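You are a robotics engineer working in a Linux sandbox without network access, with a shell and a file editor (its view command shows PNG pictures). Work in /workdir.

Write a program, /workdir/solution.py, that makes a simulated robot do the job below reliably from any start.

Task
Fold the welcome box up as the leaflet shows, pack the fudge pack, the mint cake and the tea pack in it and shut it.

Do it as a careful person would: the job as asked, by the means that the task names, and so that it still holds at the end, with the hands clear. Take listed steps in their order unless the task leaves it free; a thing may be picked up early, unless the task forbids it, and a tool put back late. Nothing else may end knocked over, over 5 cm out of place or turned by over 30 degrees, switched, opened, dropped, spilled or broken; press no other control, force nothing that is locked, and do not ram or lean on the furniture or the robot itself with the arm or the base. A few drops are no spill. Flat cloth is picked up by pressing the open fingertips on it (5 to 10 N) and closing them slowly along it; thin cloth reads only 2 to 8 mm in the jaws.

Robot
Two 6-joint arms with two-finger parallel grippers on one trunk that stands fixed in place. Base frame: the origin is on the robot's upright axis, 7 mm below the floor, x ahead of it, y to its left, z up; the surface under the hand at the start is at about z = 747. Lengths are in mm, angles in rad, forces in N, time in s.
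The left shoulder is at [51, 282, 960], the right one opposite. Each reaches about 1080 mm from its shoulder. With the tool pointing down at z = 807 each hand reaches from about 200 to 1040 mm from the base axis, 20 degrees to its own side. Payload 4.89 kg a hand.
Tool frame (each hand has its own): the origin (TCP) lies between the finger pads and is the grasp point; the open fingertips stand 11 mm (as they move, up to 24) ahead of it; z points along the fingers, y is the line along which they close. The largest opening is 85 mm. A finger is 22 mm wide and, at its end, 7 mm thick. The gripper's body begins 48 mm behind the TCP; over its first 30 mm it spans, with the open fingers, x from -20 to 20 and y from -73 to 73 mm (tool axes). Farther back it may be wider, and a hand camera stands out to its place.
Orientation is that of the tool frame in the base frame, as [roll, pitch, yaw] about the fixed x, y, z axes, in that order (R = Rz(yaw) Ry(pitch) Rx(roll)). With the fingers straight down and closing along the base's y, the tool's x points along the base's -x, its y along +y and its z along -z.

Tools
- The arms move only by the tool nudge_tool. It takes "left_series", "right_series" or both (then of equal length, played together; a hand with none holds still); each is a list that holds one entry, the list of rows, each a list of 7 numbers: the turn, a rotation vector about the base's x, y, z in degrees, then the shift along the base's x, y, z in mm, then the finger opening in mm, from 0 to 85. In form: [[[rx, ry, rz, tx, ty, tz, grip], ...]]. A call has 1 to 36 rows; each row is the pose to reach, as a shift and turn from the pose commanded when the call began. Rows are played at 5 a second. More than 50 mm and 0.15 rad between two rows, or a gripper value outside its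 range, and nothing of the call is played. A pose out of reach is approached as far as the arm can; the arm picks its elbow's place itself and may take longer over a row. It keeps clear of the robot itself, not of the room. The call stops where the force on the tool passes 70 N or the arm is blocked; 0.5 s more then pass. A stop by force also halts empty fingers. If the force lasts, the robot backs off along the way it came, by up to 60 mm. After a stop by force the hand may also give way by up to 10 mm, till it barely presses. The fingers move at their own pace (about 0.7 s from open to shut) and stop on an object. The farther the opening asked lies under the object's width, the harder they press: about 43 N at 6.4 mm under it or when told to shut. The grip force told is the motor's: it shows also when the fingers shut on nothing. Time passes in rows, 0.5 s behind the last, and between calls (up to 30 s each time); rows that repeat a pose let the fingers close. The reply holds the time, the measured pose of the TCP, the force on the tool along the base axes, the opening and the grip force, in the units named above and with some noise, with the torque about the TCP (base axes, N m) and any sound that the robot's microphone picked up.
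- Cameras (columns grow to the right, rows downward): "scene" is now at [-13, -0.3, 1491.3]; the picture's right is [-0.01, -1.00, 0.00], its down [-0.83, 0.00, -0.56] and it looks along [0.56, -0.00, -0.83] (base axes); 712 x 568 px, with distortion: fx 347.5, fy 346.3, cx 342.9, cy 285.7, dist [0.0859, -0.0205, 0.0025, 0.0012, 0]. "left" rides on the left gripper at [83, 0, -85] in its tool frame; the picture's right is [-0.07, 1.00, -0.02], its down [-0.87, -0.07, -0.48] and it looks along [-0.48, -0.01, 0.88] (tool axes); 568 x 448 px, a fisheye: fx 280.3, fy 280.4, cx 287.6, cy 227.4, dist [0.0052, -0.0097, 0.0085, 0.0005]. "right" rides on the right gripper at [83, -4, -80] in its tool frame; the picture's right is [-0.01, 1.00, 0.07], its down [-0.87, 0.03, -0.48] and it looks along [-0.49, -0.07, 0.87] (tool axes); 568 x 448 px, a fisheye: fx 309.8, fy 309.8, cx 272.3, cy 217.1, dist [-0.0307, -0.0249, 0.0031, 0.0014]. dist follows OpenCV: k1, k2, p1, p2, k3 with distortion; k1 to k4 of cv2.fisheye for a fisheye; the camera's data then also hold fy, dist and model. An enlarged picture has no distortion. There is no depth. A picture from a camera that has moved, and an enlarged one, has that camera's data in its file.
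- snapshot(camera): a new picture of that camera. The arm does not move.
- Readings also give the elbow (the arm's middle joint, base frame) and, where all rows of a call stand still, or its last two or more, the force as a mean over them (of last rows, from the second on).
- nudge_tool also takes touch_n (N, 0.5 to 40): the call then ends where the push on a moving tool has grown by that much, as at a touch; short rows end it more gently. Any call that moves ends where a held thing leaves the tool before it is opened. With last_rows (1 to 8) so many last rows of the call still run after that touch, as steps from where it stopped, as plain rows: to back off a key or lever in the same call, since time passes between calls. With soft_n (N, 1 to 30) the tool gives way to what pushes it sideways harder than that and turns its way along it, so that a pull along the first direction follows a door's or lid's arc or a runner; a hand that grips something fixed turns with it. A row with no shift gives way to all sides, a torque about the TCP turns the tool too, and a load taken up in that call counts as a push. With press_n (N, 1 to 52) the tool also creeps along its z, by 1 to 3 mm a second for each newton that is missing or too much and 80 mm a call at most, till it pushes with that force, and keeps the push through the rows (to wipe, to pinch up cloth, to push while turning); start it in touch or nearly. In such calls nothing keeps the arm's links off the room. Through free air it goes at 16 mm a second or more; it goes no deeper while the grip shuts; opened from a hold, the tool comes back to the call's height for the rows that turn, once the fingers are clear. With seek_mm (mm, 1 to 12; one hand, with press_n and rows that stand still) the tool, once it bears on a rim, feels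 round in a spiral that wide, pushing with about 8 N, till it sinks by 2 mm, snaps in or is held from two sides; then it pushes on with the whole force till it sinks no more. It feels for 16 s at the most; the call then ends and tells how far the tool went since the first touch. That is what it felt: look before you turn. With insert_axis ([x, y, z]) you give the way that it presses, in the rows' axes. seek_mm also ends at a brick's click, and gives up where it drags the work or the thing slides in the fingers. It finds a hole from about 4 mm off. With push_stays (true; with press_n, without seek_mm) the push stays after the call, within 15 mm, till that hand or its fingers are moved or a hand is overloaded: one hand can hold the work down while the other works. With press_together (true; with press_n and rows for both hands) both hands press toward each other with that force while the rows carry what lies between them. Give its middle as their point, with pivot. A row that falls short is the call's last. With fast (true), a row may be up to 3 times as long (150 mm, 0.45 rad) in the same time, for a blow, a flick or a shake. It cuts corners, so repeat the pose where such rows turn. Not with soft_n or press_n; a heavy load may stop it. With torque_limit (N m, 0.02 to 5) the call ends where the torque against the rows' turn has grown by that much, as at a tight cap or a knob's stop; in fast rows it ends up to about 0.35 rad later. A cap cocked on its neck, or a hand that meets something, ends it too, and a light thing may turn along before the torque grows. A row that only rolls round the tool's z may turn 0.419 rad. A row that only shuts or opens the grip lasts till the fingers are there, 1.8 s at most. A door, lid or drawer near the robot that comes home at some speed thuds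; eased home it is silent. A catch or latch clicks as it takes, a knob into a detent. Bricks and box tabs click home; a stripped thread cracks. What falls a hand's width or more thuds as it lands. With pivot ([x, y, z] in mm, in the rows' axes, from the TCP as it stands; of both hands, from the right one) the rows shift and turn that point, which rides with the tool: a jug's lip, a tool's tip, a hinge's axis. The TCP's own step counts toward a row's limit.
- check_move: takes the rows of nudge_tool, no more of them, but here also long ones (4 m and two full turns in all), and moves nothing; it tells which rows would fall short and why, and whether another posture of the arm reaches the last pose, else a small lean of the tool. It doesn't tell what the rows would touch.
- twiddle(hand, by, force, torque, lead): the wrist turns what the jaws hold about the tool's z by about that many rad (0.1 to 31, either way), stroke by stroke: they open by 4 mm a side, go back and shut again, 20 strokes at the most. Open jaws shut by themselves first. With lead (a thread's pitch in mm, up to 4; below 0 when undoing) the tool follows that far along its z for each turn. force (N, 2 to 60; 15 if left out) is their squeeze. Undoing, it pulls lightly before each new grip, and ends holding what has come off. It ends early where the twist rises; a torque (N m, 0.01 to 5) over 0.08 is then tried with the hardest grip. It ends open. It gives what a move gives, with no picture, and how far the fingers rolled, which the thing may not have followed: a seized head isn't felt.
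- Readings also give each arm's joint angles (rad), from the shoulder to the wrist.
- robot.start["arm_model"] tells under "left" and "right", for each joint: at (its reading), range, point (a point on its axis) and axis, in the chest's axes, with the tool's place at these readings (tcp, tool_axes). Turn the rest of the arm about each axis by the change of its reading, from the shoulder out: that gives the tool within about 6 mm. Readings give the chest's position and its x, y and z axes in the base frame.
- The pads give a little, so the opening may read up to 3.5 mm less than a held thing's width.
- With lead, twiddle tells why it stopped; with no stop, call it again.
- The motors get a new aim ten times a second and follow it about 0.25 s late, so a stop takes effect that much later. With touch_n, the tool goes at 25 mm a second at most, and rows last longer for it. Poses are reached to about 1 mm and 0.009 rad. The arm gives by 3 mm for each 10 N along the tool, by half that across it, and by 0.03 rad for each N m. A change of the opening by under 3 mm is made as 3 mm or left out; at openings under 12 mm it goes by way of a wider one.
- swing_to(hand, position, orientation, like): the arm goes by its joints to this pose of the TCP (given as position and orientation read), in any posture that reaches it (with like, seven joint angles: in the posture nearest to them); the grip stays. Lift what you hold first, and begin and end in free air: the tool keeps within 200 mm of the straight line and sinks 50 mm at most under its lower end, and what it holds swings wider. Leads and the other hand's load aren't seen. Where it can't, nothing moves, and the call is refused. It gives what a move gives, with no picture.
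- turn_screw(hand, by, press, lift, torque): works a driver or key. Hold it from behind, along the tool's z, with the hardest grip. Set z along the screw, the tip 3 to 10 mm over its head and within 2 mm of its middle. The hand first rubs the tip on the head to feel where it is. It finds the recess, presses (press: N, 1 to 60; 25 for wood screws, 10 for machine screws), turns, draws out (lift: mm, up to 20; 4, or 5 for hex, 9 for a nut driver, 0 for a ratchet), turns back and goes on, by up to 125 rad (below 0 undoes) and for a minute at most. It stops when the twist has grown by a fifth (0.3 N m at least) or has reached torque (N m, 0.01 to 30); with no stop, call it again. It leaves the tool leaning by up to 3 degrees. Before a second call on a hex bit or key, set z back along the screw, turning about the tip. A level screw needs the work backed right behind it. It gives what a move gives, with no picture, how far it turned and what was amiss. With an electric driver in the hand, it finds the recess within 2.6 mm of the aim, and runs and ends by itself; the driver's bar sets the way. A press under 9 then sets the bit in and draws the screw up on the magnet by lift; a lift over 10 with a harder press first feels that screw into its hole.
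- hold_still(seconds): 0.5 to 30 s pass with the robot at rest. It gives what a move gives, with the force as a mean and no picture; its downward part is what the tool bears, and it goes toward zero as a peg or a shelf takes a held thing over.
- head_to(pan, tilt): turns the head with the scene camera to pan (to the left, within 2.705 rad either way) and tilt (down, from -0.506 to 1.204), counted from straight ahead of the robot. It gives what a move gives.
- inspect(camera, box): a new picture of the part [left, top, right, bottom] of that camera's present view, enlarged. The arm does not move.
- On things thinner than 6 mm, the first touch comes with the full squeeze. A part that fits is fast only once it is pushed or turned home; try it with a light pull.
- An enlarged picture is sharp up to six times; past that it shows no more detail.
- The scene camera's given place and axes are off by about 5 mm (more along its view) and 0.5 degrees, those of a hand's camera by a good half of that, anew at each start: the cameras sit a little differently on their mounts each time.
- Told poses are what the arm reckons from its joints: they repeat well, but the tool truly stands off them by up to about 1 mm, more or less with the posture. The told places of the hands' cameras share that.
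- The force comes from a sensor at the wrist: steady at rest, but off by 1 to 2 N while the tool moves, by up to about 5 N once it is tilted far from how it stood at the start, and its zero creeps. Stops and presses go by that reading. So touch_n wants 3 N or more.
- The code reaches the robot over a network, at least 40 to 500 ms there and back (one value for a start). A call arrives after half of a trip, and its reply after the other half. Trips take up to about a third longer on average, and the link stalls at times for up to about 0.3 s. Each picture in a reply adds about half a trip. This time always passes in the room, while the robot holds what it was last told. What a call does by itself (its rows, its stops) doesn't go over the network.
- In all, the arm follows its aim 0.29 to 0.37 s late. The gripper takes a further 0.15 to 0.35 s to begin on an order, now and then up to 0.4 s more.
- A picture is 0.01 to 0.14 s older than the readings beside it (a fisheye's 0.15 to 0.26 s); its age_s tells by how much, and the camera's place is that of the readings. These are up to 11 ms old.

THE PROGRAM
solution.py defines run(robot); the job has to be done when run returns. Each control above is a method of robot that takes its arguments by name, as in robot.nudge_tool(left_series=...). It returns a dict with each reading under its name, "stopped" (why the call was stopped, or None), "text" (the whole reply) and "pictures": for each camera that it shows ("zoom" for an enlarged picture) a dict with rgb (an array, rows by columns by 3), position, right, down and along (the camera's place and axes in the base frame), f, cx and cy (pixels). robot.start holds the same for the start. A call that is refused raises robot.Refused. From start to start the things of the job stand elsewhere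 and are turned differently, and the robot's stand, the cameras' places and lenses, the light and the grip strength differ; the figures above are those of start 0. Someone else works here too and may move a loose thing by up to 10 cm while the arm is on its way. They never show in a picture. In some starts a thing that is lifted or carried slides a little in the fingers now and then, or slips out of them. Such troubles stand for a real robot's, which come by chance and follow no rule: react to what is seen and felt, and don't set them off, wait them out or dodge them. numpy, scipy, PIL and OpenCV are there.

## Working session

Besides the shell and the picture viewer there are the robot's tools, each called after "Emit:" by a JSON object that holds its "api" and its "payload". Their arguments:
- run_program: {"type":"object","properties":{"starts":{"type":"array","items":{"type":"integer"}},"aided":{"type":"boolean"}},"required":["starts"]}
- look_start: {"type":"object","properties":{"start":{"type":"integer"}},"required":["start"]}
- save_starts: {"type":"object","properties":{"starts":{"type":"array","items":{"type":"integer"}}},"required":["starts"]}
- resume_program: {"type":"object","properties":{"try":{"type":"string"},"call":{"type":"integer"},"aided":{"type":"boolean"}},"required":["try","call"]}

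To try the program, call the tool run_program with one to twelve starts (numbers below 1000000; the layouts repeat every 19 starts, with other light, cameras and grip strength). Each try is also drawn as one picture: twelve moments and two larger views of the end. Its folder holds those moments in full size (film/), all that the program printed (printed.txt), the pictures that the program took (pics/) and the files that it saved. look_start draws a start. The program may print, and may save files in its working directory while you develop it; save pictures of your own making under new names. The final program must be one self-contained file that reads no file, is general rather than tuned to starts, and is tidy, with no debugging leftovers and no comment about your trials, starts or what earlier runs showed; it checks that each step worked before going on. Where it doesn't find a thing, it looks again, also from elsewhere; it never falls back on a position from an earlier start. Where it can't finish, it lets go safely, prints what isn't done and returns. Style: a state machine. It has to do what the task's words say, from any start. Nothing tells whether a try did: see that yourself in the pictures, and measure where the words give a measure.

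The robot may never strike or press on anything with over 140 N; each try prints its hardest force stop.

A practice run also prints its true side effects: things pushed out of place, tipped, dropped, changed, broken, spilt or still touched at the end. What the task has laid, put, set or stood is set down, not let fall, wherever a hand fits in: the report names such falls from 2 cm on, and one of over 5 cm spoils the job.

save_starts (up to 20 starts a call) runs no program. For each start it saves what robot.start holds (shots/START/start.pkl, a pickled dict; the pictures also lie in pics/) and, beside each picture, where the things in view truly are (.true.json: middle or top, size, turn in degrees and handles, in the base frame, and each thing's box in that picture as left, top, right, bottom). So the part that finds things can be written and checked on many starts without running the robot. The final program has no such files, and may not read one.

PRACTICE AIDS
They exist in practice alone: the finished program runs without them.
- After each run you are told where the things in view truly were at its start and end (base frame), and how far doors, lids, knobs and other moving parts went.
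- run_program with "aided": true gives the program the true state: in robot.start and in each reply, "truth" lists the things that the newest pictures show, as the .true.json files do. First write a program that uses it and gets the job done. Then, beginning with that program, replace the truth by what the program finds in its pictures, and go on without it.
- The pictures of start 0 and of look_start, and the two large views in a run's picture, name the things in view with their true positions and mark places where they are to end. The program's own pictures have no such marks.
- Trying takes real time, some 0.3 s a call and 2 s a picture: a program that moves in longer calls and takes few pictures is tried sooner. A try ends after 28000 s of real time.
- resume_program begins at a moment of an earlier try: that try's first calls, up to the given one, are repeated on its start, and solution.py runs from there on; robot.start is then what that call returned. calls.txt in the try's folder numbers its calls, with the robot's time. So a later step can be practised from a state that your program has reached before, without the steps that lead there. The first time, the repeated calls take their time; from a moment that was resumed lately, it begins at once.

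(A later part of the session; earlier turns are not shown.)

```bash
cd /workdir && cat src/60_job.py src/55_packing.py
```

```text
USUAL_TABLE_HEIGHT, HEAD_TILT = 745.0, 0.92
PACKED_U = 85.0
LID_CREASES = ("lid", "flap", "left wing", "right wing")


def options(crease, folds):
    return [{crease: fold} for fold in folds]


class Job:
    """The state machine.

    Each state looks at the work. If its step is done it names the next state;
    if not, it does the step and is entered again, so that the result is checked.
    """

    # state: (what it is for, how often it may act)
    STATES = {
        "find_blank": ("finding the box blank", 3),
        "choose_site": ("finding the packs", 3),
        "clear_site": ("moving the packs out of the way", 8),
        "place_blank": ("laying the blank straight", 6),
        "raise_front": ("folding the front wall up", 4),
        "raise_back": ("folding the back wall up", 4),
        "place_box": ("bringing the box within reach", 3),
        "fold_ears": ("folding the ears in", 5),
        "square_walls": ("setting the walls upright", 3),
        "roll_sides": ("rolling the side walls over", 6),
        "fill_box": ("packing the fudge pack, the mint cake and the tea pack", 14),
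        "crease_flap": ("folding the tuck flap", 3),
        "shut_lid": ("shutting the lid", 4),
    }

    def __init__(self, robot):
        self.robot = robot
        self.arms = Arms(robot)
        self.eyes = Eyes(robot)
        self.box = self.site = self.view = self.view_taken_after = None
        self.in_doubt, self.tries = False, Counter()
        self.widths = {name: size[1] for name, (size, _, _) in PACKS.items()}

    def run(self, state="find_blank"):
        while state != "done":
            self.acts_left = self.STATES[state][1]
            following = None
            while following is None:
                try:
                    following = getattr(self, state)()
                except (StepFailed, self.robot.Refused) as trouble:
                    print(f"Trouble with {self.STATES[state][0]}: {trouble}")
                    self.let_go()
                if following is None and self.acts_left == 0:
                    names = list(self.STATES)
                    print("Not done:", "; ".join(self.STATES[name][0] for name in names[names.index(state):]))
                    return
                self.acts_left -= 1
            state = following
        print("The box is folded, packed and shut.")

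    @property
    def hands(self):
        return Folding(self.arms, self.box.frame, self.confirm_place)

    def let_go(self):
        """Opens jaws that have shut on card and takes the hands away."""
        arms = self.arms
        arms.carrying = False
        try:
            for side in HAND:
                gap = arms.read(side, "finger_gap")
                if gap > 1.5 and arms.read(side, "grip_force") > 4:
                    arms.grip(side, gap + 18)
            if self.box is not None:
                self.hands.withdraw(130)
        except (StepFailed, self.robot.Refused) as trouble:
            print(f"Trouble with taking the hands away: {trouble}")

    def may_act(self):
        if self.acts_left == 0:
            raise StepFailed("it still is not right")

    def look(self, *choices, creases=()):
        """Finds the box again, picks the best fit from each list of folds and measures the creases."""
        def chosen(view, box, tolerance):
            for options in choices:
                box = max(map(box.folded, options), key=lambda box: view.agreement(box, tolerance))
            return box

        def identified(box):
            box = self.view.search(chosen(self.view, box, 7), 12, 3, 4)
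            return self.view.fit(chosen(self.view, self.view.fit(box), 4), creases)

        def variants(box):
            return [box] + [box.folded(folds) for options in choices for folds in options]

        if self.view_taken_after is not self.arms.reply:
            self.view, self.view_taken_after = self.eyes.close_up(variants(self.box)), self.arms.reply
        box = identified(self.box)
        if self.view.agreement(box) < 0.8:
            wide = self.eyes.snapshot()
            box = wide.search(chosen(wide, wide.search(box, 150, 45, 10), 10), 20, 6, 4)
            self.view = self.eyes.close_up(variants(box))
            box = identified(box)
        if self.view.agreement(box) < 0.7:
            raise StepFailed("the box does not look as it should")
        self.box = box
        return box.folds

    def confirm_place(self):
        """Glances past the arms at the box. A doubt is raised once; the closer look that follows settles it."""
        view = self.eyes.snapshot()
        here, raised_before = view.agreement(self.box, 8), self.in_doubt
        self.in_doubt = here < 0.62 and view.agreement(view.search(self.box, 112, 24, 8), 8) > here + 0.15
        if self.in_doubt and not raised_before:
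            raise StepFailed("the box seems to have been moved")

    def standing_fold(self, name):
        """How far the front wall or an ear is folded; 0 unless it is seen to stand."""
        fold = self.view.cut_edge(self.box, name)
        if fold is not None:
            self.box = self.box.folded({name: fold})
        return fold or 0.0

    def scan(self, found_in):
        """Looks straight ahead, and then to both sides until found_in is true of a view."""
        found = found_in(self.eyes.snapshot())
        for pan in (0.35, -0.35):
            if not found:
                self.robot.head_to(pan=pan, tilt=HEAD_TILT)
                found = found_in(self.eyes.snapshot())
                self.robot.head_to(pan=0.0, tilt=HEAD_TILT)
                self.eyes.snapshot()
        return found

    def peek(self, side):
        """A hand camera's view of what the lid hides from the head."""
        self.arms.move(side, self.box.frame.pose(side * 290, 0, 290, spin=side * 90), self.box.frame.pose(side * 190, 170, 290, spin=side * 90))
        view = self.eyes.snapshot(HAND[side])
        self.hands.withdraw()
        return view

    def find_packs(self, names):
        packs = {}

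        def found_in(view):
            for name in names:
                pack = name not in packs and find_pack(view, name, Grid((230, -680), (1080, 680), 2.5), self.box)
                if pack and pack.clarity < 0.57 and view is self.eyes.wide:
                    pack = find_pack(self.eyes.zoom(pack.outline(), 35), name, pack.surroundings(110, 1.5), self.box)
                if pack and pack.clarity > 0.45:
                    packs[name] = pack
            return len(packs) == len(names)

        if self.scan(found_in) or any(found_in(self.peek(side)) for side in HAND):
            return [packs[name] for name in names]
        raise StepFailed("cannot see the " + " or the ".join(name for name in names if name not in packs))

    def spot_blank(self, view):
        blank = view.search(Box(Frame(540, 0, USUAL_TABLE_HEIGHT, 0)), 340, 180, 14)
        blank = view.fit(view.search(blank, 16, 6, 5))
        self.box = blank if view.agreement(blank, 9) > 0.7 else None
        return self.box is not None

    def find_blank(self):
        arms, eyes = self.arms, self.eyes
        arms.move_both({side: [vec(*arms.aim[side][:2], USUAL_TABLE_HEIGHT + 310, *arms.aim[side][3:]),
                               rest_pose(side, USUAL_TABLE_HEIGHT)] for side in HAND})
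        self.robot.head_to(pan=0.0, tilt=HEAD_TILT)
        if not self.scan(self.spot_blank):
            raise StepFailed("cannot see the blank")
        blank = self.box
        over, views, heights = Frame(*blank.frame.origin, 0), [], []
        for side in HAND:
            for way in (-side, side):
                arms.move(side, over.pose(way * 60, 30, 160, spin=way * 80))
                views.append((HAND[side], eyes.snapshot(HAND[side])))
            arms.move(side, over.pose(0, 0, 40, spin=side * 60))
            if not arms.shift(side, (0, 0, -80), touch_n=4):
                raise StepFailed("cannot feel the table")
            heights.append(arms.measured(side)[2] - CARD)
            arms.move(side, over.pose(0, 0, 80, spin=side * 60), rest_pose(side, heights[-1]))
        view = eyes.snapshot()
        blank = view.fit(view.search(blank.moved(0, 0, 0, np.mean(heights) - USUAL_TABLE_HEIGHT), 24, 3, 6))
        views.append(("scene", eyes.close_up([blank])))
        self.box = eyes.calibrate(views, blank)
        if min(view.agreement(self.box) for _, view in views) < 0.55:
            raise StepFailed("the blank was moved")
        return "choose_site"

    def choose_site(self):
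        packs = self.find_packs(PACKS)
        self.eyes.table = Table(self.eyes.wide, self.box, packs)
        self.site = Site(self.eyes.table, self.box.frame, packs)
        return "clear_site"

    def clear_site(self):
        packs = self.find_packs(PACKS)
        in_the_way = [pack for pack in packs if self.site.is_in_the_way(pack) and self.tries[f"{pack.name} aside"] < 2]
        if not in_the_way:
            return "place_blank"
        self.may_act()
        self.put_aside(max(in_the_way, key=lambda pack: np.linalg.norm(pack.frame.origin - self.site.erect.origin)), packs)

    def put_aside(self, pack, packs):
        side = self.site.hand_for(pack)
        spot = self.site.place_aside(pack, side, [other for other in packs if other is not pack])
        Packing(self.arms, self.eyes, self.box, side, pack).put_aside(spot)
        self.tries[f"{pack.name} aside"] += 1
        self.hands.withdraw()

    def is_at(self, goal, within):
        corners = [(-236, 0, 0), (236, 0, 0), (0, 308, 0)]
        return np.linalg.norm(self.box.frame.to_base(corners) - goal.to_base(corners), axis=1).max() < within

    def place_blank(self):
        self.look()
        frame = self.box.frame
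        if self.is_at(self.site.flat, 9 if self.acts_left > 3 else 20):
            return "raise_front"
        self.may_act()
        track = [step for step in self.site.track(frame, self.site.flat) if abs(step.heading - frame.heading) < 75]
        self.hands.slide(track, 100, -(frame.heading + track[-1].heading) / 2)
        self.box = Box(Frame(*track[-1].origin, wrapped(track[-1].heading)))

    def raise_front(self):
        outcomes = [{"front": fold, "left front ear": ears, "right front ear": ears}
                    for fold, ears in ((0, 0), (10, 0), (20, 0), (32, 0), (45, 0), (60, 0), (85, -14))]
        fold = self.look(outcomes, creases=("front",))["front"]
        if fold > 25 and self.standing_fold("front") > (85.3 if self.tries["front wall"] < 2 else 80):
            self.box = self.box.folded({"left front ear": -14, "right front ear": -14})
            return "raise_back"
        self.may_act()
        hands = self.hands
        hands.hold_for_front_wall()
        if fold < 11:
            hands.pry_front_wall()
        else:
            hands.bear_down(LEFT, 36)
        hands.stand_front_wall(161 if fold > 70 else 155)
        self.tries["front wall"] += 1
        hands.withdraw()

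    def raise_back(self):
        low = [{"back": back, "lid": lid} for back, lid in ((0, 0), (0, 12), (8, 12), (15, 12), (22, 12), (30, 12), (45, 12), (60, 12))]
        high = [{"back": back, "lid": lean - back, "left back ear": -12, "right back ear": -12} for back in (78, 88, 98) for lean in range(68, 118, 4)]
        folds = self.look(low + high, creases=("back", "left back ear", "right back ear", *LID_CREASES))
        if folds["back"] > 78:
            return "place_box"
        self.may_act()
        hands, lead = self.hands, self.site.lead
        if folds["back"] < 12:
            hands.pry_lid(lead)
            hands.lift_back_wall(lead)
        hands.stand_back_wall(lead)

    def place_box(self):
        self.look(creases=("back", *LID_CREASES))
        if self.is_at(self.site.erect, 13 if self.acts_left > 1 else 25):
            return "fold_ears"
        self.may_act()
        self.hands.slide([self.site.erect], 205, 0)
        self.box = Box(self.site.erect, self.box.folds)

    def fold_ears(self):
        ears = [f"{hand} back ear" for hand in HAND.values()]
        folds = self.look(options("back", range(70, 102, 4)), *[options(ear, (-12, 15, 40, 65, 90)) for ear in ears], creases=("back", *LID_CREASES))
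        self.standing_fold("front")
        for side, hand in HAND.items():
            seen = {-1: self.standing_fold(f"{hand} front ear"), 1: folds[f"{hand} back ear"]} if self.tries[f"{hand} ears"] else {-1: 0, 1: 0}
            ends = [end for end, fold in seen.items() if fold < 80]
            if ends:
                self.may_act()
                self.hands.fold_ears(side, ends)
                self.tries[f"{hand} ears"] += 1
                return None
        return "square_walls"

    def square_walls(self):
        back = self.look(options("back", range(70, 102, 4)), creases=("back", *LID_CREASES))["back"]
        front = self.standing_fold("front")
        if min(front, back) > 85.5 or self.acts_left == 0:
            return "roll_sides"
        hands, lead = self.hands, self.site.lead
        hands.hold_floor(-lead, self.box.frame.pose(lead * 225, 20, 60, spin=lead * 90), 22)
        if front < 87:
            hands.square_front_wall(lead)
        if back < 87:
            hands.square_back_wall(lead)
        hands.withdraw()

    def roll_sides(self):
        stages = ((0, 0, 0), (0, 1, 26), (29, 1, 26), (50, 25, 30), (55, 52, 40), (70, 55, 55), (90, 88, 92))
        creases = {side: [f"{hand} {panel}" for panel in ("outer", "rim", "inner")] for side, hand in HAND.items()}
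        folds = self.look(*[[dict(zip(names, stage)) for stage in stages] for names in creases.values()], creases=("back", *LID_CREASES))
        for side in (RIGHT, LEFT):
            outer, _, inner = (folds[name] for name in creases[side])
            if outer > 85:
                continue
            self.may_act()
            hands = self.hands
            hands.hold_floor(-side, self.box.frame.pose(side * 252, 0, 30, spin=side * 90), 33)
            if inner < 12:
                hands.pry_side_wall(side)
            if outer < 15:
                hands.lift_side_wall(side)
            hands.crease_rim(side)
            hands.roll_side_wall(side)
            hands.seat_rim(side)
            hands.withdraw()
            return None
        self.box = self.box.folded({"front": 90, "back": 90} | {name: 90 for name in PANELS if "ear" in name})
        return "fill_box"

    def fill_box(self):
        """Lays the long packs in and slides them to the side walls; the tea goes between them."""
        self.look(creases=LID_CREASES)
        spans = {name: span for name in PACKS if (span := find_packed(self.view, name, self.box)) is not None}
        missing = [name for name in PACKS if name not in spans]
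        for name, span in spans.items():
            side = RIGHT if span.mean() > 0 else LEFT
            if (side * span).min() + self.widths[name] > WING_U + 1 and self.tries[f"{name} from the wall"] < 2:
                self.may_act()
                self.tries[f"{name} from the wall"] += 1
                self.hands.drag_pack(side, span.mean(), 0, span.mean() - side * 11, pitch=8)
                return None
        if not missing:
            return "crease_flap"
        self.may_act()
        row = sorted(spans, key=lambda name: spans[name].mean())
        gaps = np.concatenate([[-WING_U], *[spans[name] for name in row], [WING_U]]).reshape(-1, 2)
        widest = 1 if len(row) == 2 and gaps[1, 1] > gaps[1, 0] else np.diff(gaps).argmax()
        for index, name in enumerate(row):
            side = LEFT if index < widest else RIGHT
            inner, goal = (side * spans[name]).min(), PACKED_U - self.widths[name]
            if inner < goal - 7 and index - widest in (-1, 0) and self.tries[name] < 2:
                self.tries[name] += 1
                self.hands.push_pack(side, side * max(inner - 18, side * gaps[widest].mean()), side * (goal - 12))
                return None
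        self.fetch(self.find_packs(missing), gaps[widest].mean())

    def fetch(self, packs, free_u):
        pack, side = packs[0], self.site.hand_for(packs[0])
        packing = Packing(self.arms, self.eyes, self.box, side, pack)
        if packing.is_by_box():
            u, v, _ = self.box.frame.from_base(pack.frame.origin)
            self.hands.drag_pack(side, u, v, side * max(side * u + 60, 240), side * 20, np.interp(v, [-90, 60, 70], [10, 20, -30]))
            return
        if not packing.can_bring_to(packing.gate()):
            self.put_aside(pack, packs)
            return
        u = free_u if pack.name == MIDDLE_PACK else 26 * np.sign(free_u or side)
        packing.put_in_box(np.clip(u, -26, 26), self.confirm_place)
        self.widths[pack.name] = packing.pack.width
        self.hands.withdraw()

    def crease_flap(self):
        self.look(creases=LID_CREASES)
        self.may_act()
        self.hands.crease_flap(self.site.lead)
        self.box = self.box.folded({"flap": 48})
        self.hands.withdraw()
        return "shut_lid"

    def shut_lid(self):
        outcomes = [{"lid": lid, "flap": flap, "left wing": wing, "right wing": wing} for lid, flap, wing in (
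            (-2, 48, 0), (-2, 48, 25), (-2, 48, 50), (10, 48, 55), (10, 48, 80), (20, 48, 55), (20, 48, 80), (32, 48, 55),
            (32, 48, 85), (45, 48, 88), (90, 90, 89))]
        folds = self.look(outcomes, creases=("lid", "left wing", "right wing"))
        lid = self.view.logo_fold(self.box) or folds["lid"]
        tucked = lid > 68 and (self.view.cut_edge(self.box, "front") or 0) > 82
        if tucked and lid > 87:
            return "done"
        self.may_act()
        hands, lead = self.hands, self.site.lead
        if lid < 40:
            hands.fold_wings(lead, {side: folds[f"{hand} wing"] for side, hand in HAND.items()}, max(lid, 0))
        elif not tucked:
            hands.hold_lid(lead)
        if not tucked:
            hands.tuck_flap(-lead)
        hands.press_lid()


def run(robot):
    Job(robot).run()


# The hand as balls [x, y, z from the fingertips, radius]; the tray and its upright lid as blocks (middle, half sizes).
HAND_BALLS = np.array([(0, side * y, z, radius) for side in HAND for y, z, radius in ((40, -12, 13), (46, -55, 22), (42, -90, 25))]
                      + [(0, 0, -140, 42), (83, 0, -105, 34), (-45, 0, -175, 35)], float)
BOX_BLOCKS = (((0, 0, 33), (104, 66, 33)), ((0, 65, 123), (147, 8, 123)))


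class Packing:
    """One hand's moves with a pack, which it holds across its width."""

    PITCH, ROOM, CLEAR, HIGH, GATE_U = 12.0, 22.0, 35.0, 84.0, 275.0
    GRIP_N = 6.0

    def __init__(self, arms, eyes, box, side, pack):
        self.arms, self.eyes, self.box, self.side, self.pack = arms, eyes, box, side, pack
        self.pitch, self.top = self.PITCH, None

    @property
    def tips(self):
        """How high above the pack's underside the fingertips take hold."""
        return (9.7 if self.pack.name == MIDDLE_PACK else 4.2) + PAD_HALF_WIDTH * abs(sin(self.pitch))

    def at(self, frame, lift, u=0.0, v=0.0, gap=None):
        return frame.pose(u, v, self.tips + lift, pitch=self.pitch, gap=self.arms.aim[self.side][6] if gap is None else gap)

    def viewpoint(self, frame):
        return frame.pose(0, 55, 95, pitch=min(self.pitch, 0), gap=self.pack.width + self.ROOM)

    def gate(self):
        """The place from which the pack goes in, so far out that the turning hand clears the lid's wing."""
        return Frame(*self.box.frame.to_base([self.side * self.GATE_U, 0, 0]), self.box.frame.heading)

    def over_wall(self, u):
        frame = self.box.frame
        return [self.at(frame, self.CLEAR, self.side * 170), self.at(frame, self.HIGH, self.side * 145), self.at(frame, self.HIGH, u, 2)]

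    def way_to(self, goal):
        """From the pack's place to just over the goal; to the gate, it leads round the wing."""
        frame, start = self.box.frame, self.pack.frame
        (u, v, _), (goal_u, goal_v, _) = frame.from_base([start.origin, goal.origin])
        behind = v > goal_v + 100 and abs(u) < abs(goal_u) and self.box.folds["back"] > 45
        corner = [Frame(*frame.to_base([goal_u, v - 40, 0]), start.heading)] if behind else []
        return [self.at(place, self.CLEAR) for place in (start, *corner, goal)]

    def is_by_box(self):
        """Whether the hand would touch the standing box while it takes the pack."""
        poses = (self.viewpoint(self.pack.frame), self.at(self.pack.frame, 50), self.at(self.pack.frame, 0))
        balls = self.box.frame.from_base([pose[:3] + HAND_BALLS[:, :3] @ tool_axes(pose).T for pose in poses])
        rooms = [np.linalg.norm(np.maximum(np.abs(balls - middle) - half, 0), axis=2) - HAND_BALLS[:, 3] for middle, half in BOX_BLOCKS]
        return self.box.folds["back"] > 45 and np.min(rooms) < 0

    def can_bring_to(self, goal):
        """Whether the arm reaches all of the way, with some slack."""
        frame = self.pack.frame
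        way = [self.viewpoint(frame), self.at(frame, 50), self.at(frame, 0), *self.way_to(goal), self.at(goal, 0)]
        return all(self.arms.can_reach(self.side, [pose + vec(slack, 0, 0, 0, 0, 0, 0) for pose in way]) for slack in (-10, 8))

    def locate(self):
        """Finds the pack with the hand's camera; returns how far its corners are from where they were expected."""
        view, name, expected = self.eyes.snapshot(HAND[self.side]), self.pack.name, self.pack.frame
        pack = find_pack(view, name, self.pack.surroundings(190, 2), self.box)
        if pack is None or pack.clarity < 0.4:
            raise StepFailed(f"the {name} is not where it should be")
        pack = sharpened(view, pack)
        turned = wrapped(pack.frame.heading - expected.heading, 180)
        pack.frame = Frame(*pack.frame.origin, expected.heading + turned)
        self.pack, self.top = pack, top_print(view, pack.frame, pack.height)
        return np.hypot(np.linalg.norm(pack.frame.origin - expected.origin), 50 * sin(turned))

    def offset_from(self, frame, lift=0.0):
        """How far the hand's camera shows the pack to be from this place."""
        return print_shift(self.top, top_print(self.eyes.snapshot(HAND[self.side]), frame, lift + self.pack.height))

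    def line_up(self):
        """Brings the open jaws just over the pack, following it if it has been moved."""
        arms, side = self.arms, self.side
        for _ in range(4):
            if self.is_by_box():
                raise StepFailed(f"the {self.pack.name} lies too near the box")
            arms.move(side, self.viewpoint(self.pack.frame))
            if self.locate() < 18:
                frame, gap = self.pack.frame, self.pack.width + self.ROOM
                arms.move(side, *[self.at(frame, self.pack.height + rise, gap=gap) for rise in (30, 6)])
                if self.offset_from(frame) < 6:
                    return
        raise StepFailed(f"the {self.pack.name} does not stay put")

    def take(self):
        arms, side = self.arms, self.side
        self.line_up()
        frame = self.pack.frame
        if arms.move(side, self.at(frame, 0), touch_n=5) and frame.from_base(arms.aim[side][:3])[2] > self.tips + 3:
            raise StepFailed(f"a finger met something beside the {self.pack.name}")
        self.squeeze()

    def squeeze(self):
        """A deep bite would dent the pack, and jaws that barely touch it rattle."""
        arms, side = self.arms, self.side
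        for bite in (3.9, 5.2, 6.5, 8.0):
            arms.grip(side, self.pack.width + 7)
            gap = arms.grip(side, self.pack.width - bite)
            if arms.read(side, "grip_force") > self.GRIP_N:
                self.pack.width, arms.carrying = gap + 1, True
                return
        raise StepFailed(f"the jaws found no {self.pack.name}")

    def is_held(self):
        return self.arms.read(self.side, "grip_force") > 2

    def carry(self, *poses):
        self.arms.move(self.side, *poses, speed=150)
        if not self.is_held():
            raise StepFailed(f"the {self.pack.name} slipped out")

    def set_down(self, frame, floor=0.0, u=0.0, v=0.0, leeway=13.0):
        arms, side = self.arms, self.side
        arms.move(side, self.at(frame, floor - 3, u, v), touch_n=3.5)
        if frame.from_base(arms.aim[side][:3])[2] > floor + self.tips + leeway:
            raise StepFailed(f"the {self.pack.name} met something on its way down")
        arms.carrying = False
        arms.grip(side, self.pack.width + 8)
        arms.move(side, self.at(frame, floor + 38, u, v))

    @contextmanager
    def holding(self, goal):
        """Takes the pack; if something then goes wrong, it is laid back where it was."""
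        self.take()
        try:
            yield
        except StepFailed:
            if self.is_held():
                u, v, _ = self.box.frame.from_base(self.arms.aim[self.side][:3])
                way_out = self.over_wall(u)[::-1] if abs(u) < 170 and abs(v) < 30 else []
                self.carry(*way_out, *self.way_to(goal)[::-1])
                self.set_down(self.pack.frame, leeway=np.inf)
            raise

    def put_aside(self, spot):
        """Moves the pack without turning it, leaning the hand if nothing else reaches."""
        origin, lying = self.pack.frame.origin, self.pack.frame.heading
        for self.pitch, heading in itertools.product((self.PITCH, -10, 28, -28), (lying, wrapped(lying + 180))):
            self.pack.frame, goal = Frame(*origin, heading), Frame(*spot, heading)
            if abs(heading) < 135 and self.can_bring_to(goal):
                with self.holding(goal):
                    self.carry(*self.way_to(goal), self.at(goal, 22))
                    self.set_down(goal)
                return
        raise StepFailed(f"the {self.pack.name} is out of reach")

    def put_in_box(self, u, confirm_place):
        frame = self.box.frame
        with self.holding(self.gate()):
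            self.carry(*self.way_to(self.gate()))
            confirm_place()
            self.carry(*self.over_wall(u))
            if self.offset_from(Frame(*frame.to_base([u, 2, 0]), frame.heading), self.HIGH) > 10:
                raise StepFailed(f"the {self.pack.name} slid in the jaws")
            self.set_down(frame, CARD, u, 2, leeway=18)
        self.arms.move(self.side, self.at(frame, 95, u, -5))
```

Emit:
{"api": "run_program", "payload": {"starts": [14,16,18,4,6,8], "aided": true}}

```text
start 14: the program ran to its end; ended at 897 s after 371 calls; force stops 0; side effects: none; picture: runs/069_start14/film.png
truly, at the start (base frame, mm): welcome box middle [685.0, 77.0, 734.0], turned -97.0 degrees; fudge pack middle [737.0, -354.0, 743.0], turned -48.0 degrees; welcome box inside top [689.0, 76.0, 735.0], turned -97.0 degrees; mint cake middle [757.0, 368.0, 740.0], turned -46.0 degrees; tea pack middle [835.0, -207.0, 744.0], turned -119.0 degrees; welcome box left inner wall middle [711.0, 279.0, 734.0], turned to 0.0 degrees (shut 90.0, open 0.0); welcome box left wall top middle [707.0, 245.0, 734.0], turned to 0.0 degrees (shut 90.0, open 0.0); welcome box left outer wall middle [703.0, 211.0, 734.0], turned to 0.0 degrees (shut 90.0, open 0.0); welcome box left front ear middle [608.0, 216.0, 734.0], turned to -0.0 degrees (shut 90.0, open 0.0); welcome box left back ear middle [795.0, 192.0, 734.0], turned to 0.0 degrees (shut 90.0, open 0.0); welcome box left lid wing middle [889.0, 167.0, 734.0], turned to 0.0 degrees (shut 90.0, open 0.0); welcome box front wall middle [591.0, 89.0, 734.0], turned to 0.0 degrees (shut 90.0, open 0.0); welcome box back wall middle [780.0, 65.0, 734.0], turned to -0.0 degrees (shut 90.0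, open 0.0); welcome box right inner wall middle [660.0, -126.0, 734.0], turned to 0.0 degrees (shut 90.0, open 0.0); welcome box right wall top middle [664.0, -92.0, 734.0], turned to 0.0 degrees (shut 90.0, open 0.0); welcome box lid middle [873.0, 53.0, 734.0], turned to -0.0 degrees (shut 90.0, open 0.0)
truly, at the end (base frame, mm): welcome box middle [698.0, -160.0, 734.0], turned -109.0 degrees; fudge pack middle [677.0, -222.0, 746.0], turned -19.0 degrees; mint cake middle [722.0, -100.0, 743.0], turned -24.0 degrees; tea pack middle [697.0, -156.0, 747.0], turned 162.0 degrees; welcome box right wall top middle [665.0, -255.0, 797.0], turned to 83.7 degrees (shut 90.0, open 0.0); welcome box right front ear middle [631.0, -243.0, 764.0], turned to 89.6 degrees (shut 90.0, open 0.0); welcome box right outer wall middle [664.0, -258.0, 765.0], turned to 89.6 degrees (shut 90.0, open 0.0); welcome box right lid wing middle [667.0, -247.0, 772.0], turned to 89.0 degrees (shut 90.0, open 0.0); welcome box right inner wall middle [666.0, -251.0, 766.0], turned to 95.7 degrees (shut 90.0, open 0.0); welcome box front wall middle [637.0, -139.0, 765.0], turned to 89.1 degrees (shut 90.0, open 0.0); welcome box tuck flap middle [639.0, -140.0, 766.0], turned to 89.6 degrees (shut 90.0, open 0.0); welcome box lid middle [698.0, -160.0, 795.0], turned to 90.0 degrees (shut 90.0, open 0.0)
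truly, parts that move: welcome box left inner wall turns from 90 (shut) to 0 (open) degrees: 0 at the start, 0 to 107.7 on the way, 95.6 at the end; welcome box left wall top turns from 90 (shut) to 0 (open) degrees: 0 at the start, 0 to 99.2 on the way, 83.7 at the end; welcome box left outer wall turns from 90 (shut) to 0 (open) degrees: 0 at the start, 0 to 90.4 on the way, 89.6 at the end; welcome box left front ear turns from 90 (shut) to 0 (open) degrees: -0 at the start, -26.8 to 161 on the way, 89.6 at the end; welcome box left back ear turns from 90 (shut) to 0 (open) degrees: 0 at the start, -27.8 to 159.6 on the way, 89.6 at the end; welcome box left lid wing turns from 90 (shut) to 0 (open) degrees: 0 at the start, 0 to 97.1 on the way, 89 at the end; welcome box front wall turns from 90 (shut) to 0 (open) degrees: 0 at the start, 0 to 146 on the way, 89.1 at the end; welcome box back wall turns from 90 (shut) to 0 (open) degrees: -0 at the start, -0 to 148 on the way, 91.2 at the end

start 16: the program ran to its end; ended at 755 s after 354 calls; force stops 0; side effects: none; picture: runs/069_start16/film.png
truly, at the start (base frame, mm): welcome box middle [513.0, -2.0, 736.0], turned -88.0 degrees; fudge pack middle [722.0, -291.0, 746.0], turned 165.0 degrees; welcome box inside top [517.0, -2.0, 738.0], turned -88.0 degrees; mint cake middle [629.0, 321.0, 743.0], turned 12.0 degrees; tea pack middle [743.0, -182.0, 747.0], turned 103.0 degrees; welcome box left lid wing middle [699.0, 120.0, 736.0], turned to 0.0 degrees (shut 90.0, open 0.0); welcome box left back ear middle [602.0, 129.0, 736.0], turned to 0.0 degrees (shut 90.0, open 0.0); welcome box left inner wall middle [506.0, 202.0, 736.0], turned to 0.0 degrees (shut 90.0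, open 0.0); welcome box left wall top middle [507.0, 167.0, 736.0], turned to 0.0 degrees (shut 90.0, open 0.0); welcome box left outer wall middle [508.0, 132.0, 736.0], turned to 0.0 degrees (shut 90.0, open 0.0); welcome box lid middle [702.0, 4.0, 736.0], turned to -0.0 degrees (shut 90.0, open 0.0); welcome box right inner wall middle [520.0, -206.0, 736.0], turned to 0.0 degrees (shut 90.0, open 0.0); box leaflet middle [979.0, 89.0, 868.0], turned -81.0 degrees; welcome box tuck flap middle [792.0, 7.0, 736.0], turned to -0.0 degrees (shut 90.0, open 0.0); welcome box back wall middle [608.0, 1.0, 736.0], turned to -0.0 degrees (shut 90.0, open 0.0); welcome box right back ear middle [611.0, -128.0, 736.0], turned to 0.0 degrees (shut 90.0, open 0.0)
truly, at the end (base frame, mm): welcome box middle [570.0, 1.0, 736.0], turned -91.0 degrees; fudge pack middle [570.0, -63.0, 749.0], turned 180.0 degrees; mint cake middle [571.0, 57.0, 746.0], turned -4.0 degrees; welcome box left wall top middle [571.0, 101.0, 800.0], turned to 84.9 degrees (shut 90.0, open 0.0); welcome box right wall top middle [569.0, -100.0, 800.0], turned to 84.8 degrees (shut 90.0, open 0.0); welcome box left front ear middle [535.0, 101.0, 767.0], turned to 89.6 degrees (shut 90.0, open 0.0); welcome box right front ear middle [533.0, -99.0, 767.0], turned to 89.6 degrees (shut 90.0, open 0.0); welcome box left outer wall middle [571.0, 104.0, 768.0], turned to 89.6 degrees (shut 90.0, open 0.0); welcome box right outer wall middle [569.0, -103.0, 768.0], turned to 89.6 degrees (shut 90.0, open 0.0); welcome box left lid wing middle [570.0, 93.0, 775.0], turned to 89.0 degrees (shut 90.0, open 0.0); welcome box right lid wing middle [568.0, -92.0, 775.0], turned to 89.0 degrees (shut 90.0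, open 0.0); welcome box left inner wall middle [571.0, 97.0, 769.0], turned to 94.4 degrees (shut 90.0, open 0.0); welcome box right inner wall middle [569.0, -96.0, 769.0], turned to 94.5 degrees (shut 90.0, open 0.0)
truly, parts that move: welcome box left lid wing turns from 90 (shut) to 0 (open) degrees: 0 at the start, -1.5 to 95.8 on the way, 89 at the end; welcome box left back ear turns from 90 (shut) to 0 (open) degrees: 0 at the start, -28.4 to 157.1 on the way, 89.6 at the end; welcome box left inner wall turns from 90 (shut) to 0 (open) degrees: 0 at the start, 0 to 108 on the way, 94.4 at the end; welcome box left wall top turns from 90 (shut) to 0 (open) degrees: 0 at the start, -0.1 to 99 on the way, 84.9 at the end; welcome box left outer wall turns from 90 (shut) to 0 (open) degrees: 0 at the start, 0 to 90.4 on the way, 89.6 at the end; welcome box lid turns from 90 (shut) to 0 (open) degrees: -0 at the start, -23.6 to 89.7 on the way, 89.7 at the end; welcome box right inner wall turns from 90 (shut) to 0 (open) degrees: 0 at the start, 0 to 108.8 on the way, 94.5 at the end; welcome box tuck flap turns from 90 (shut) to 0 (open) degrees: -0 at the start, -3.9 to 109.3 on the way, 89.9 at the end

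start 18: the program ran to its end; ended at 793 s after 362 calls; force stops 0; side effects: none; picture: runs/069_start18/film.png
truly, at the start (base frame, mm): welcome box middle [622.0, 22.0, 737.0], turned -116.0 degrees; fudge pack middle [586.0, 353.0, 747.0], turned 25.0 degrees; welcome box inside top [625.0, 20.0, 739.0], turned -116.0 degrees; mint cake middle [672.0, -325.0, 744.0], turned -130.0 degrees; tea pack middle [526.0, -314.0, 748.0], turned -4.0 degrees; welcome box left wall top middle [695.0, 175.0, 737.0], turned to 0.0 degrees (shut 90.0, open 0.0); welcome box left inner wall middle [710.0, 206.0, 737.0], turned to 0.0 degrees (shut 90.0, open 0.0); welcome box left outer wall middle [680.0, 143.0, 737.0], turned to -0.0 degrees (shut 90.0, open 0.0); welcome box left front ear middle [593.0, 178.0, 738.0], turned to -0.0 degrees (shut 90.0, open 0.0); welcome box left back ear middle [762.0, 97.0, 738.0], turned to 0.0 degrees (shut 90.0, open 0.0); welcome box right inner wall middle [533.0, -162.0, 738.0], turned to 0.0 degrees (shut 90.0, open 0.0); welcome box front wall middle [536.0, 63.0, 738.0], turned to 0.0 degrees (shut 90.0, open 0.0); welcome box right wall top middle [548.0, -131.0, 738.0], turned to 0.0 degrees (shut 90.0, open 0.0); welcome box right outer wall middle [563.0, -100.0, 738.0], turned to 0.0 degrees (shut 90.0, open 0.0); welcome box right back ear middle [651.0, -135.0, 737.0], turned to 0.0 degrees (shut 90.0, open 0.0); welcome box back wall middle [708.0, -20.0, 737.0], turned to -0.0 degrees (shut 90.0, open 0.0)
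truly, at the end (base frame, mm): welcome box middle [559.0, 69.0, 737.0], turned -81.0 degrees; fudge pack middle [560.0, 132.0, 750.0], turned 5.0 degrees; mint cake middle [573.0, 7.0, 747.0], turned -167.0 degrees; welcome box left wall top middle [544.0, 168.0, 801.0], turned to 86.2 degrees (shut 90.0, open 0.0); welcome box left front ear middle [508.0, 162.0, 768.0], turned to 89.6 degrees (shut 90.0, open 0.0); welcome box left outer wall middle [543.0, 171.0, 769.0], turned to 89.6 degrees (shut 90.0, open 0.0); welcome box left lid wing middle [544.0, 160.0, 776.0], turned to 89.0 degrees (shut 90.0, open 0.0); welcome box left inner wall middle [544.0, 164.0, 770.0], turned to 93.2 degrees (shut 90.0, open 0.0); welcome box lid middle [559.0, 69.0, 799.0], turned to 89.7 degrees (shut 90.0, open 0.0)
truly, parts that move: welcome box left wall top turns from 90 (shut) to 0 (open) degrees: 0 at the start, 0 to 98.6 on the way, 86.2 at the end; welcome box left inner wall turns from 90 (shut) to 0 (open) degrees: 0 at the start, 0 to 108.6 on the way, 93.2 at the end; welcome box left outer wall turns from 90 (shut) to 0 (open) degrees: -0 at the start, -0 to 90.4 on the way, 89.6 at the end; welcome box left front ear turns from 90 (shut) to 0 (open) degrees: -0 at the start, -35.9 to 162.9 on the way, 89.6 at the end; welcome box left back ear turns from 90 (shut) to 0 (open) degrees: 0 at the start, -26.3 to 161.4 on the way, 89.6 at the end; welcome box right inner wall turns from 90 (shut) to 0 (open) degrees: 0 at the start, 0 to 109 on the way, 94.3 at the end; welcome box front wall turns from 90 (shut) to 0 (open) degrees: 0 at the start, 0 to 148.8 on the way, 89.1 at the end; welcome box right wall top turns from 90 (shut) to 0 (open) degrees: 0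 at the start, 0 to 98.3 on the way, 85 at the end

start 4: the program ran to its end; ended at 834 s after 365 calls; force stops 0; side effects: none; picture: runs/069_start4/film.png
truly, at the start (base frame, mm): welcome box middle [524.0, -20.0, 732.0], turned -80.0 degrees; fudge pack middle [486.0, 320.0, 741.0], turned -117.0 degrees; welcome box inside top [528.0, -19.0, 733.0], turned -80.0 degrees; mint cake middle [655.0, -340.0, 738.0], turned -30.0 degrees; tea pack middle [831.0, -216.0, 742.0], turned -159.0 degrees; welcome box left back ear middle [596.0, 123.0, 732.0], turned to 0.0 degrees (shut 90.0, open 0.0); welcome box left inner wall middle [490.0, 181.0, 732.0], turned to 0.0 degrees (shut 90.0, open 0.0); welcome box left wall top middle [496.0, 148.0, 732.0], turned to 0.0 degrees (shut 90.0, open 0.0); welcome box left outer wall middle [502.0, 113.0, 732.0], turned to 0.0 degrees (shut 90.0, open 0.0); welcome box left lid wing middle [693.0, 126.0, 732.0], turned to 0.0 degrees (shut 90.0, open 0.0); welcome box right inner wall middle [558.0, -221.0, 732.0], turned to 0.0 degrees (shut 90.0, open 0.0); welcome box right wall top middle [553.0, -187.0, 732.0], turned to 0.0 degrees (shut 90.0, open 0.0); welcome box back wall middle [619.0, -4.0, 732.0], turned to -0.0 degrees (shut 90.0, open 0.0); welcome box left front ear middle [410.0, 91.0, 732.0], turned to -0.0 degrees (shut 90.0, open 0.0); welcome box lid middle [711.0, 12.0, 732.0], turned to 0.0 degrees (shut 90.0, open 0.0); welcome box right outer wall middle [547.0, -153.0, 732.0], turned to 0.0 degrees (shut 90.0, open 0.0)
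truly, at the end (base frame, mm): welcome box middle [567.0, -5.0, 732.0], turned -90.0 degrees; fudge pack middle [567.0, 59.0, 744.0], turned 180.0 degrees; mint cake middle [570.0, -69.0, 741.0], turned 5.0 degrees; welcome box right wall top middle [566.0, -105.0, 795.0], turned to 85.1 degrees (shut 90.0, open 0.0); welcome box left wall top middle [567.0, 95.0, 795.0], turned to 85.2 degrees (shut 90.0, open 0.0); welcome box right front ear middle [530.0, -105.0, 763.0], turned to 89.6 degrees (shut 90.0, open 0.0); welcome box left front ear middle [531.0, 95.0, 763.0], turned to 89.6 degrees (shut 90.0, open 0.0); welcome box right outer wall middle [566.0, -108.0, 764.0], turned to 89.6 degrees (shut 90.0, open 0.0); welcome box right lid wing middle [566.0, -97.0, 770.0], turned to 89.0 degrees (shut 90.0, open 0.0); welcome box right inner wall middle [566.0, -101.0, 765.0], turned to 94.2 degrees (shut 90.0, open 0.0); welcome box left outer wall middle [567.0, 99.0, 764.0], turned to 89.6 degrees (shut 90.0, open 0.0); welcome box left lid wing middle [567.0, 88.0, 770.0], turned to 89.0 degrees (shut 90.0, open 0.0); welcome box left inner wall middle [567.0, 92.0, 765.0], turned to 94.1 degrees (shut 90.0, open 0.0)
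truly, parts that move: welcome box left back ear turns from 90 (shut) to 0 (open) degrees: 0 at the start, -27.8 to 159 on the way, 89.6 at the end; welcome box left inner wall turns from 90 (shut) to 0 (open) degrees: 0 at the start, 0 to 108.4 on the way, 94.1 at the end; welcome box left wall top turns from 90 (shut) to 0 (open) degrees: 0 at the start, -0.1 to 99 on the way, 85.2 at the end; welcome box left outer wall turns from 90 (shut) to 0 (open) degrees: 0 at the start, 0 to 90.3 on the way, 89.6 at the end; welcome box left lid wing turns from 90 (shut) to 0 (open) degrees: 0 at the start, -1.6 to 95.8 on the way, 89 at the end; welcome box right inner wall turns from 90 (shut) to 0 (open) degrees: 0 at the start, 0 to 108 on the way, 94.2 at the end; welcome box right wall top turns from 90 (shut) to 0 (open) degrees: 0 at the start, 0 to 98.9 on the way, 85.1 at the end; welcome box back wall turns from 90 (shut) to 0 (open) degrees: -0 at the start, -0 to 148 on the way, 91.2 at the end

start 6: the program ran to its end; ended at 824 s after 414 calls; force stops 0; side effects: none; picture: runs/069_start6/film.png
truly, at the start (base frame, mm): welcome box middle [674.0, -28.0, 735.0], turned -80.0 degrees; fudge pack middle [649.0, 383.0, 745.0], turned 165.0 degrees; welcome box inside top [678.0, -27.0, 736.0], turned -80.0 degrees; mint cake middle [577.0, -336.0, 742.0], turned 143.0 degrees; tea pack middle [883.0, -224.0, 746.0], turned -167.0 degrees; welcome box left inner wall middle [638.0, 173.0, 735.0], turned to 0.0 degrees (shut 90.0, open 0.0); welcome box left wall top middle [644.0, 139.0, 735.0], turned to 0.0 degrees (shut 90.0, open 0.0); welcome box right front ear middle [604.0, -171.0, 735.0], turned to -0.0 degrees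 (shut 90.0, open 0.0); welcome box left outer wall middle [650.0, 105.0, 735.0], turned to 0.0 degrees (shut 90.0, open 0.0); welcome box left front ear middle [559.0, 82.0, 735.0], turned to -0.0 degrees (shut 90.0, open 0.0); welcome box right inner wall middle [710.0, -229.0, 735.0], turned to 0.0 degrees (shut 90.0, open 0.0); welcome box right wall top middle [704.0, -195.0, 735.0], turned to 0.0 degrees (shut 90.0, open 0.0); welcome box right outer wall middle [698.0, -161.0, 735.0], turned to 0.0 degrees (shut 90.0, open 0.0); welcome box left back ear middle [744.0, 115.0, 735.0], turned to 0.0 degrees (shut 90.0, open 0.0); welcome box front wall middle [580.0, -45.0, 735.0], turned to 0.0 degrees (shut 90.0, open 0.0); welcome box right back ear middle [789.0, -138.0, 735.0], turned to 0.0 degrees (shut 90.0, open 0.0)
truly, at the end (base frame, mm): welcome box middle [649.0, -20.0, 735.0], turned -106.0 degrees; fudge pack middle [657.0, 6.0, 748.0], turned 164.0 degrees; welcome box inside top [653.0, -21.0, 736.0], turned -106.0 degrees; mint cake middle [577.0, -336.0, 742.0], turned 143.0 degrees; tea pack middle [884.0, -353.0, 746.0], turned -168.0 degrees; welcome box right lid wing middle [682.0, -150.0, 861.0], turned to 1.0 degrees (shut 90.0, open 0.0); welcome box right wall top middle [622.0, -117.0, 798.0], turned to 81.9 degrees (shut 90.0, open 0.0); welcome box right front ear middle [587.0, -107.0, 765.0], turned to 89.6 degrees (shut 90.0, open 0.0)
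truly, parts that move: welcome box left inner wall turns from 90 (shut) to 0 (open) degrees: 0 at the start, 0 to 100.2 on the way, 94 at the end; welcome box left wall top turns from 90 (shut) to 0 (open) degrees: 0 at the start, -0.1 to 99.2 on the way, 85.3 at the end; welcome box right front ear turns from 90 (shut) to 0 (open) degrees: -0 at the start, -39.1 to 163.3 on the way, 89.6 at the end; welcome box left outer wall turns from 90 (shut) to 0 (open) degrees: 0 at the start, 0 to 90.4 on the way, 89.6 at the end; welcome box left front ear turns from 90 (shut) to 0 (open) degrees: -0 at the start, -39.1 to 163.4 on the way, 89.6 at the end; welcome box right inner wall turns from 90 (shut) to 0 (open) degrees: 0 at the start, 0 to 109.5 on the way, 97.3 at the end; welcome box right wall top turns from 90 (shut) to 0 (open) degrees: 0 at the start, -0.1 to 98.2 on the way, 81.9 at the end; welcome box right outer wall turns from 90 (shut) to 0 (open) degrees: 0 at the start, 0 to 90.3 on the way, 89.6 at the end

start 8: the program ran to its end; ended at 982 s after 530 calls; force stops 0; side effects: none; picture: runs/069_start8/film.png
truly, at the start (base frame, mm): welcome box middle [564.0, -35.0, 747.0], turned -58.0 degrees; fudge pack middle [603.0, -300.0, 756.0], turned -82.0 degrees; welcome box inside top [568.0, -33.0, 748.0], turned -58.0 degrees; mint cake middle [853.0, -109.0, 753.0], turned -80.0 degrees; tea pack middle [516.0, 328.0, 757.0], turned 30.0 degrees; welcome box right front ear middle [553.0, -194.0, 747.0], turned to -0.0 degrees (shut 90.0, open 0.0); welcome box left lid wing middle [664.0, 165.0, 747.0], turned to 0.0 degrees (shut 90.0, open 0.0); welcome box right inner wall middle [673.0, -207.0, 747.0],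 turned to 0.0 degrees (shut 90.0, open 0.0); welcome box left back ear middle [575.0, 124.0, 747.0], turned to 0.0 degrees (shut 90.0, open 0.0); welcome box right wall top middle [655.0, -178.0, 747.0], turned to 0.0 degrees (shut 90.0, open 0.0); welcome box right outer wall middle [636.0, -149.0, 747.0], turned to 0.0 degrees (shut 90.0, open 0.0); welcome box lid middle [724.0, 66.0, 747.0], turned to -0.0 degrees (shut 90.0, open 0.0); welcome box back wall middle [645.0, 16.0, 747.0], turned to -0.0 degrees (shut 90.0, open 0.0); welcome box left wall top middle [473.0, 109.0, 747.0], turned to 0.0 degrees (shut 90.0, open 0.0); welcome box tuck flap middle [801.0, 115.0, 747.0], turned to -0.0 degrees (shut 90.0, open 0.0); welcome box left outer wall middle [492.0, 79.0, 747.0], turned to 0.0 degrees (shut 90.0, open 0.0)
truly, at the end (base frame, mm): welcome box middle [574.0, 0.0, 747.0], turned -90.0 degrees; fudge pack middle [576.0, -25.0, 759.0], turned -1.0 degrees; welcome box inside top [578.0, 0.0, 748.0], turned -90.0 degrees; mint cake middle [870.0, -267.0, 753.0], turned -78.0 degrees; tea pack middle [516.0, 328.0, 757.0], turned 30.0 degrees; welcome box right lid wing middle [640.0, -116.0, 874.0], turned to 1.4 degrees (shut 90.0, open 0.0); welcome box left lid wing middle [642.0, 115.0, 874.0], turned to 0.0 degrees (shut 90.0, open 0.0); welcome box right wall top middle [573.0, -100.0, 810.0], turned to 84.3 degrees (shut 90.0, open 0.0); welcome box left wall top middle [574.0, 100.0, 810.0], turned to 84.9 degrees (shut 90.0, open 0.0); welcome box left front ear middle [539.0, 100.0, 777.0], turned to 89.6 degrees (shut 90.0, open 0.0); welcome box right outer wall middle [573.0, -104.0, 779.0], turned to 89.6 degrees (shut 90.0, open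 0.0); welcome box left outer wall middle [574.0, 104.0, 779.0], turned to 89.6 degrees (shut 90.0, open 0.0); welcome box right inner wall middle [573.0, -96.0, 780.0], turned to 95.0 degrees (shut 90.0, open 0.0); welcome box left inner wall middle [574.0, 96.0, 779.0], turned to 94.4 degrees (shut 90.0, open 0.0)
truly, parts that move: welcome box right front ear turns from 90 (shut) to 0 (open) degrees: -0 at the start, -36.8 to 163.2 on the way, 89.6 at the end; welcome box left lid wing turns from 90 (shut) to 0 (open) degrees: 0 at the start, 0 to 0 on the way, 0 at the end; welcome box right inner wall turns from 90 (shut) to 0 (open) degrees: 0 at the start, 0 to 103.3 on the way, 95 at the end; welcome box left back ear turns from 90 (shut) to 0 (open) degrees: 0 at the start, -27.8 to 157.8 on the way, 89.6 at the end; welcome box right wall top turns from 90 (shut) to 0 (open) degrees: 0 at the start, -0.1 to 99.1 on the way, 84.3 at the end; welcome box right outer wall turns from 90 (shut) to 0 (open) degrees: 0 at the start, 0 to 90.4 on the way, 89.6 at the end; welcome box lid turns from 90 (shut) to 0 (open) degrees: -0 at the start, -23 to 33.5 on the way, -1.7 at the end; welcome box back wall turns from 90 (shut) to 0 (open) degrees: -0 at the start, -0 to 147.9 on the way, 89.3 at the end
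```

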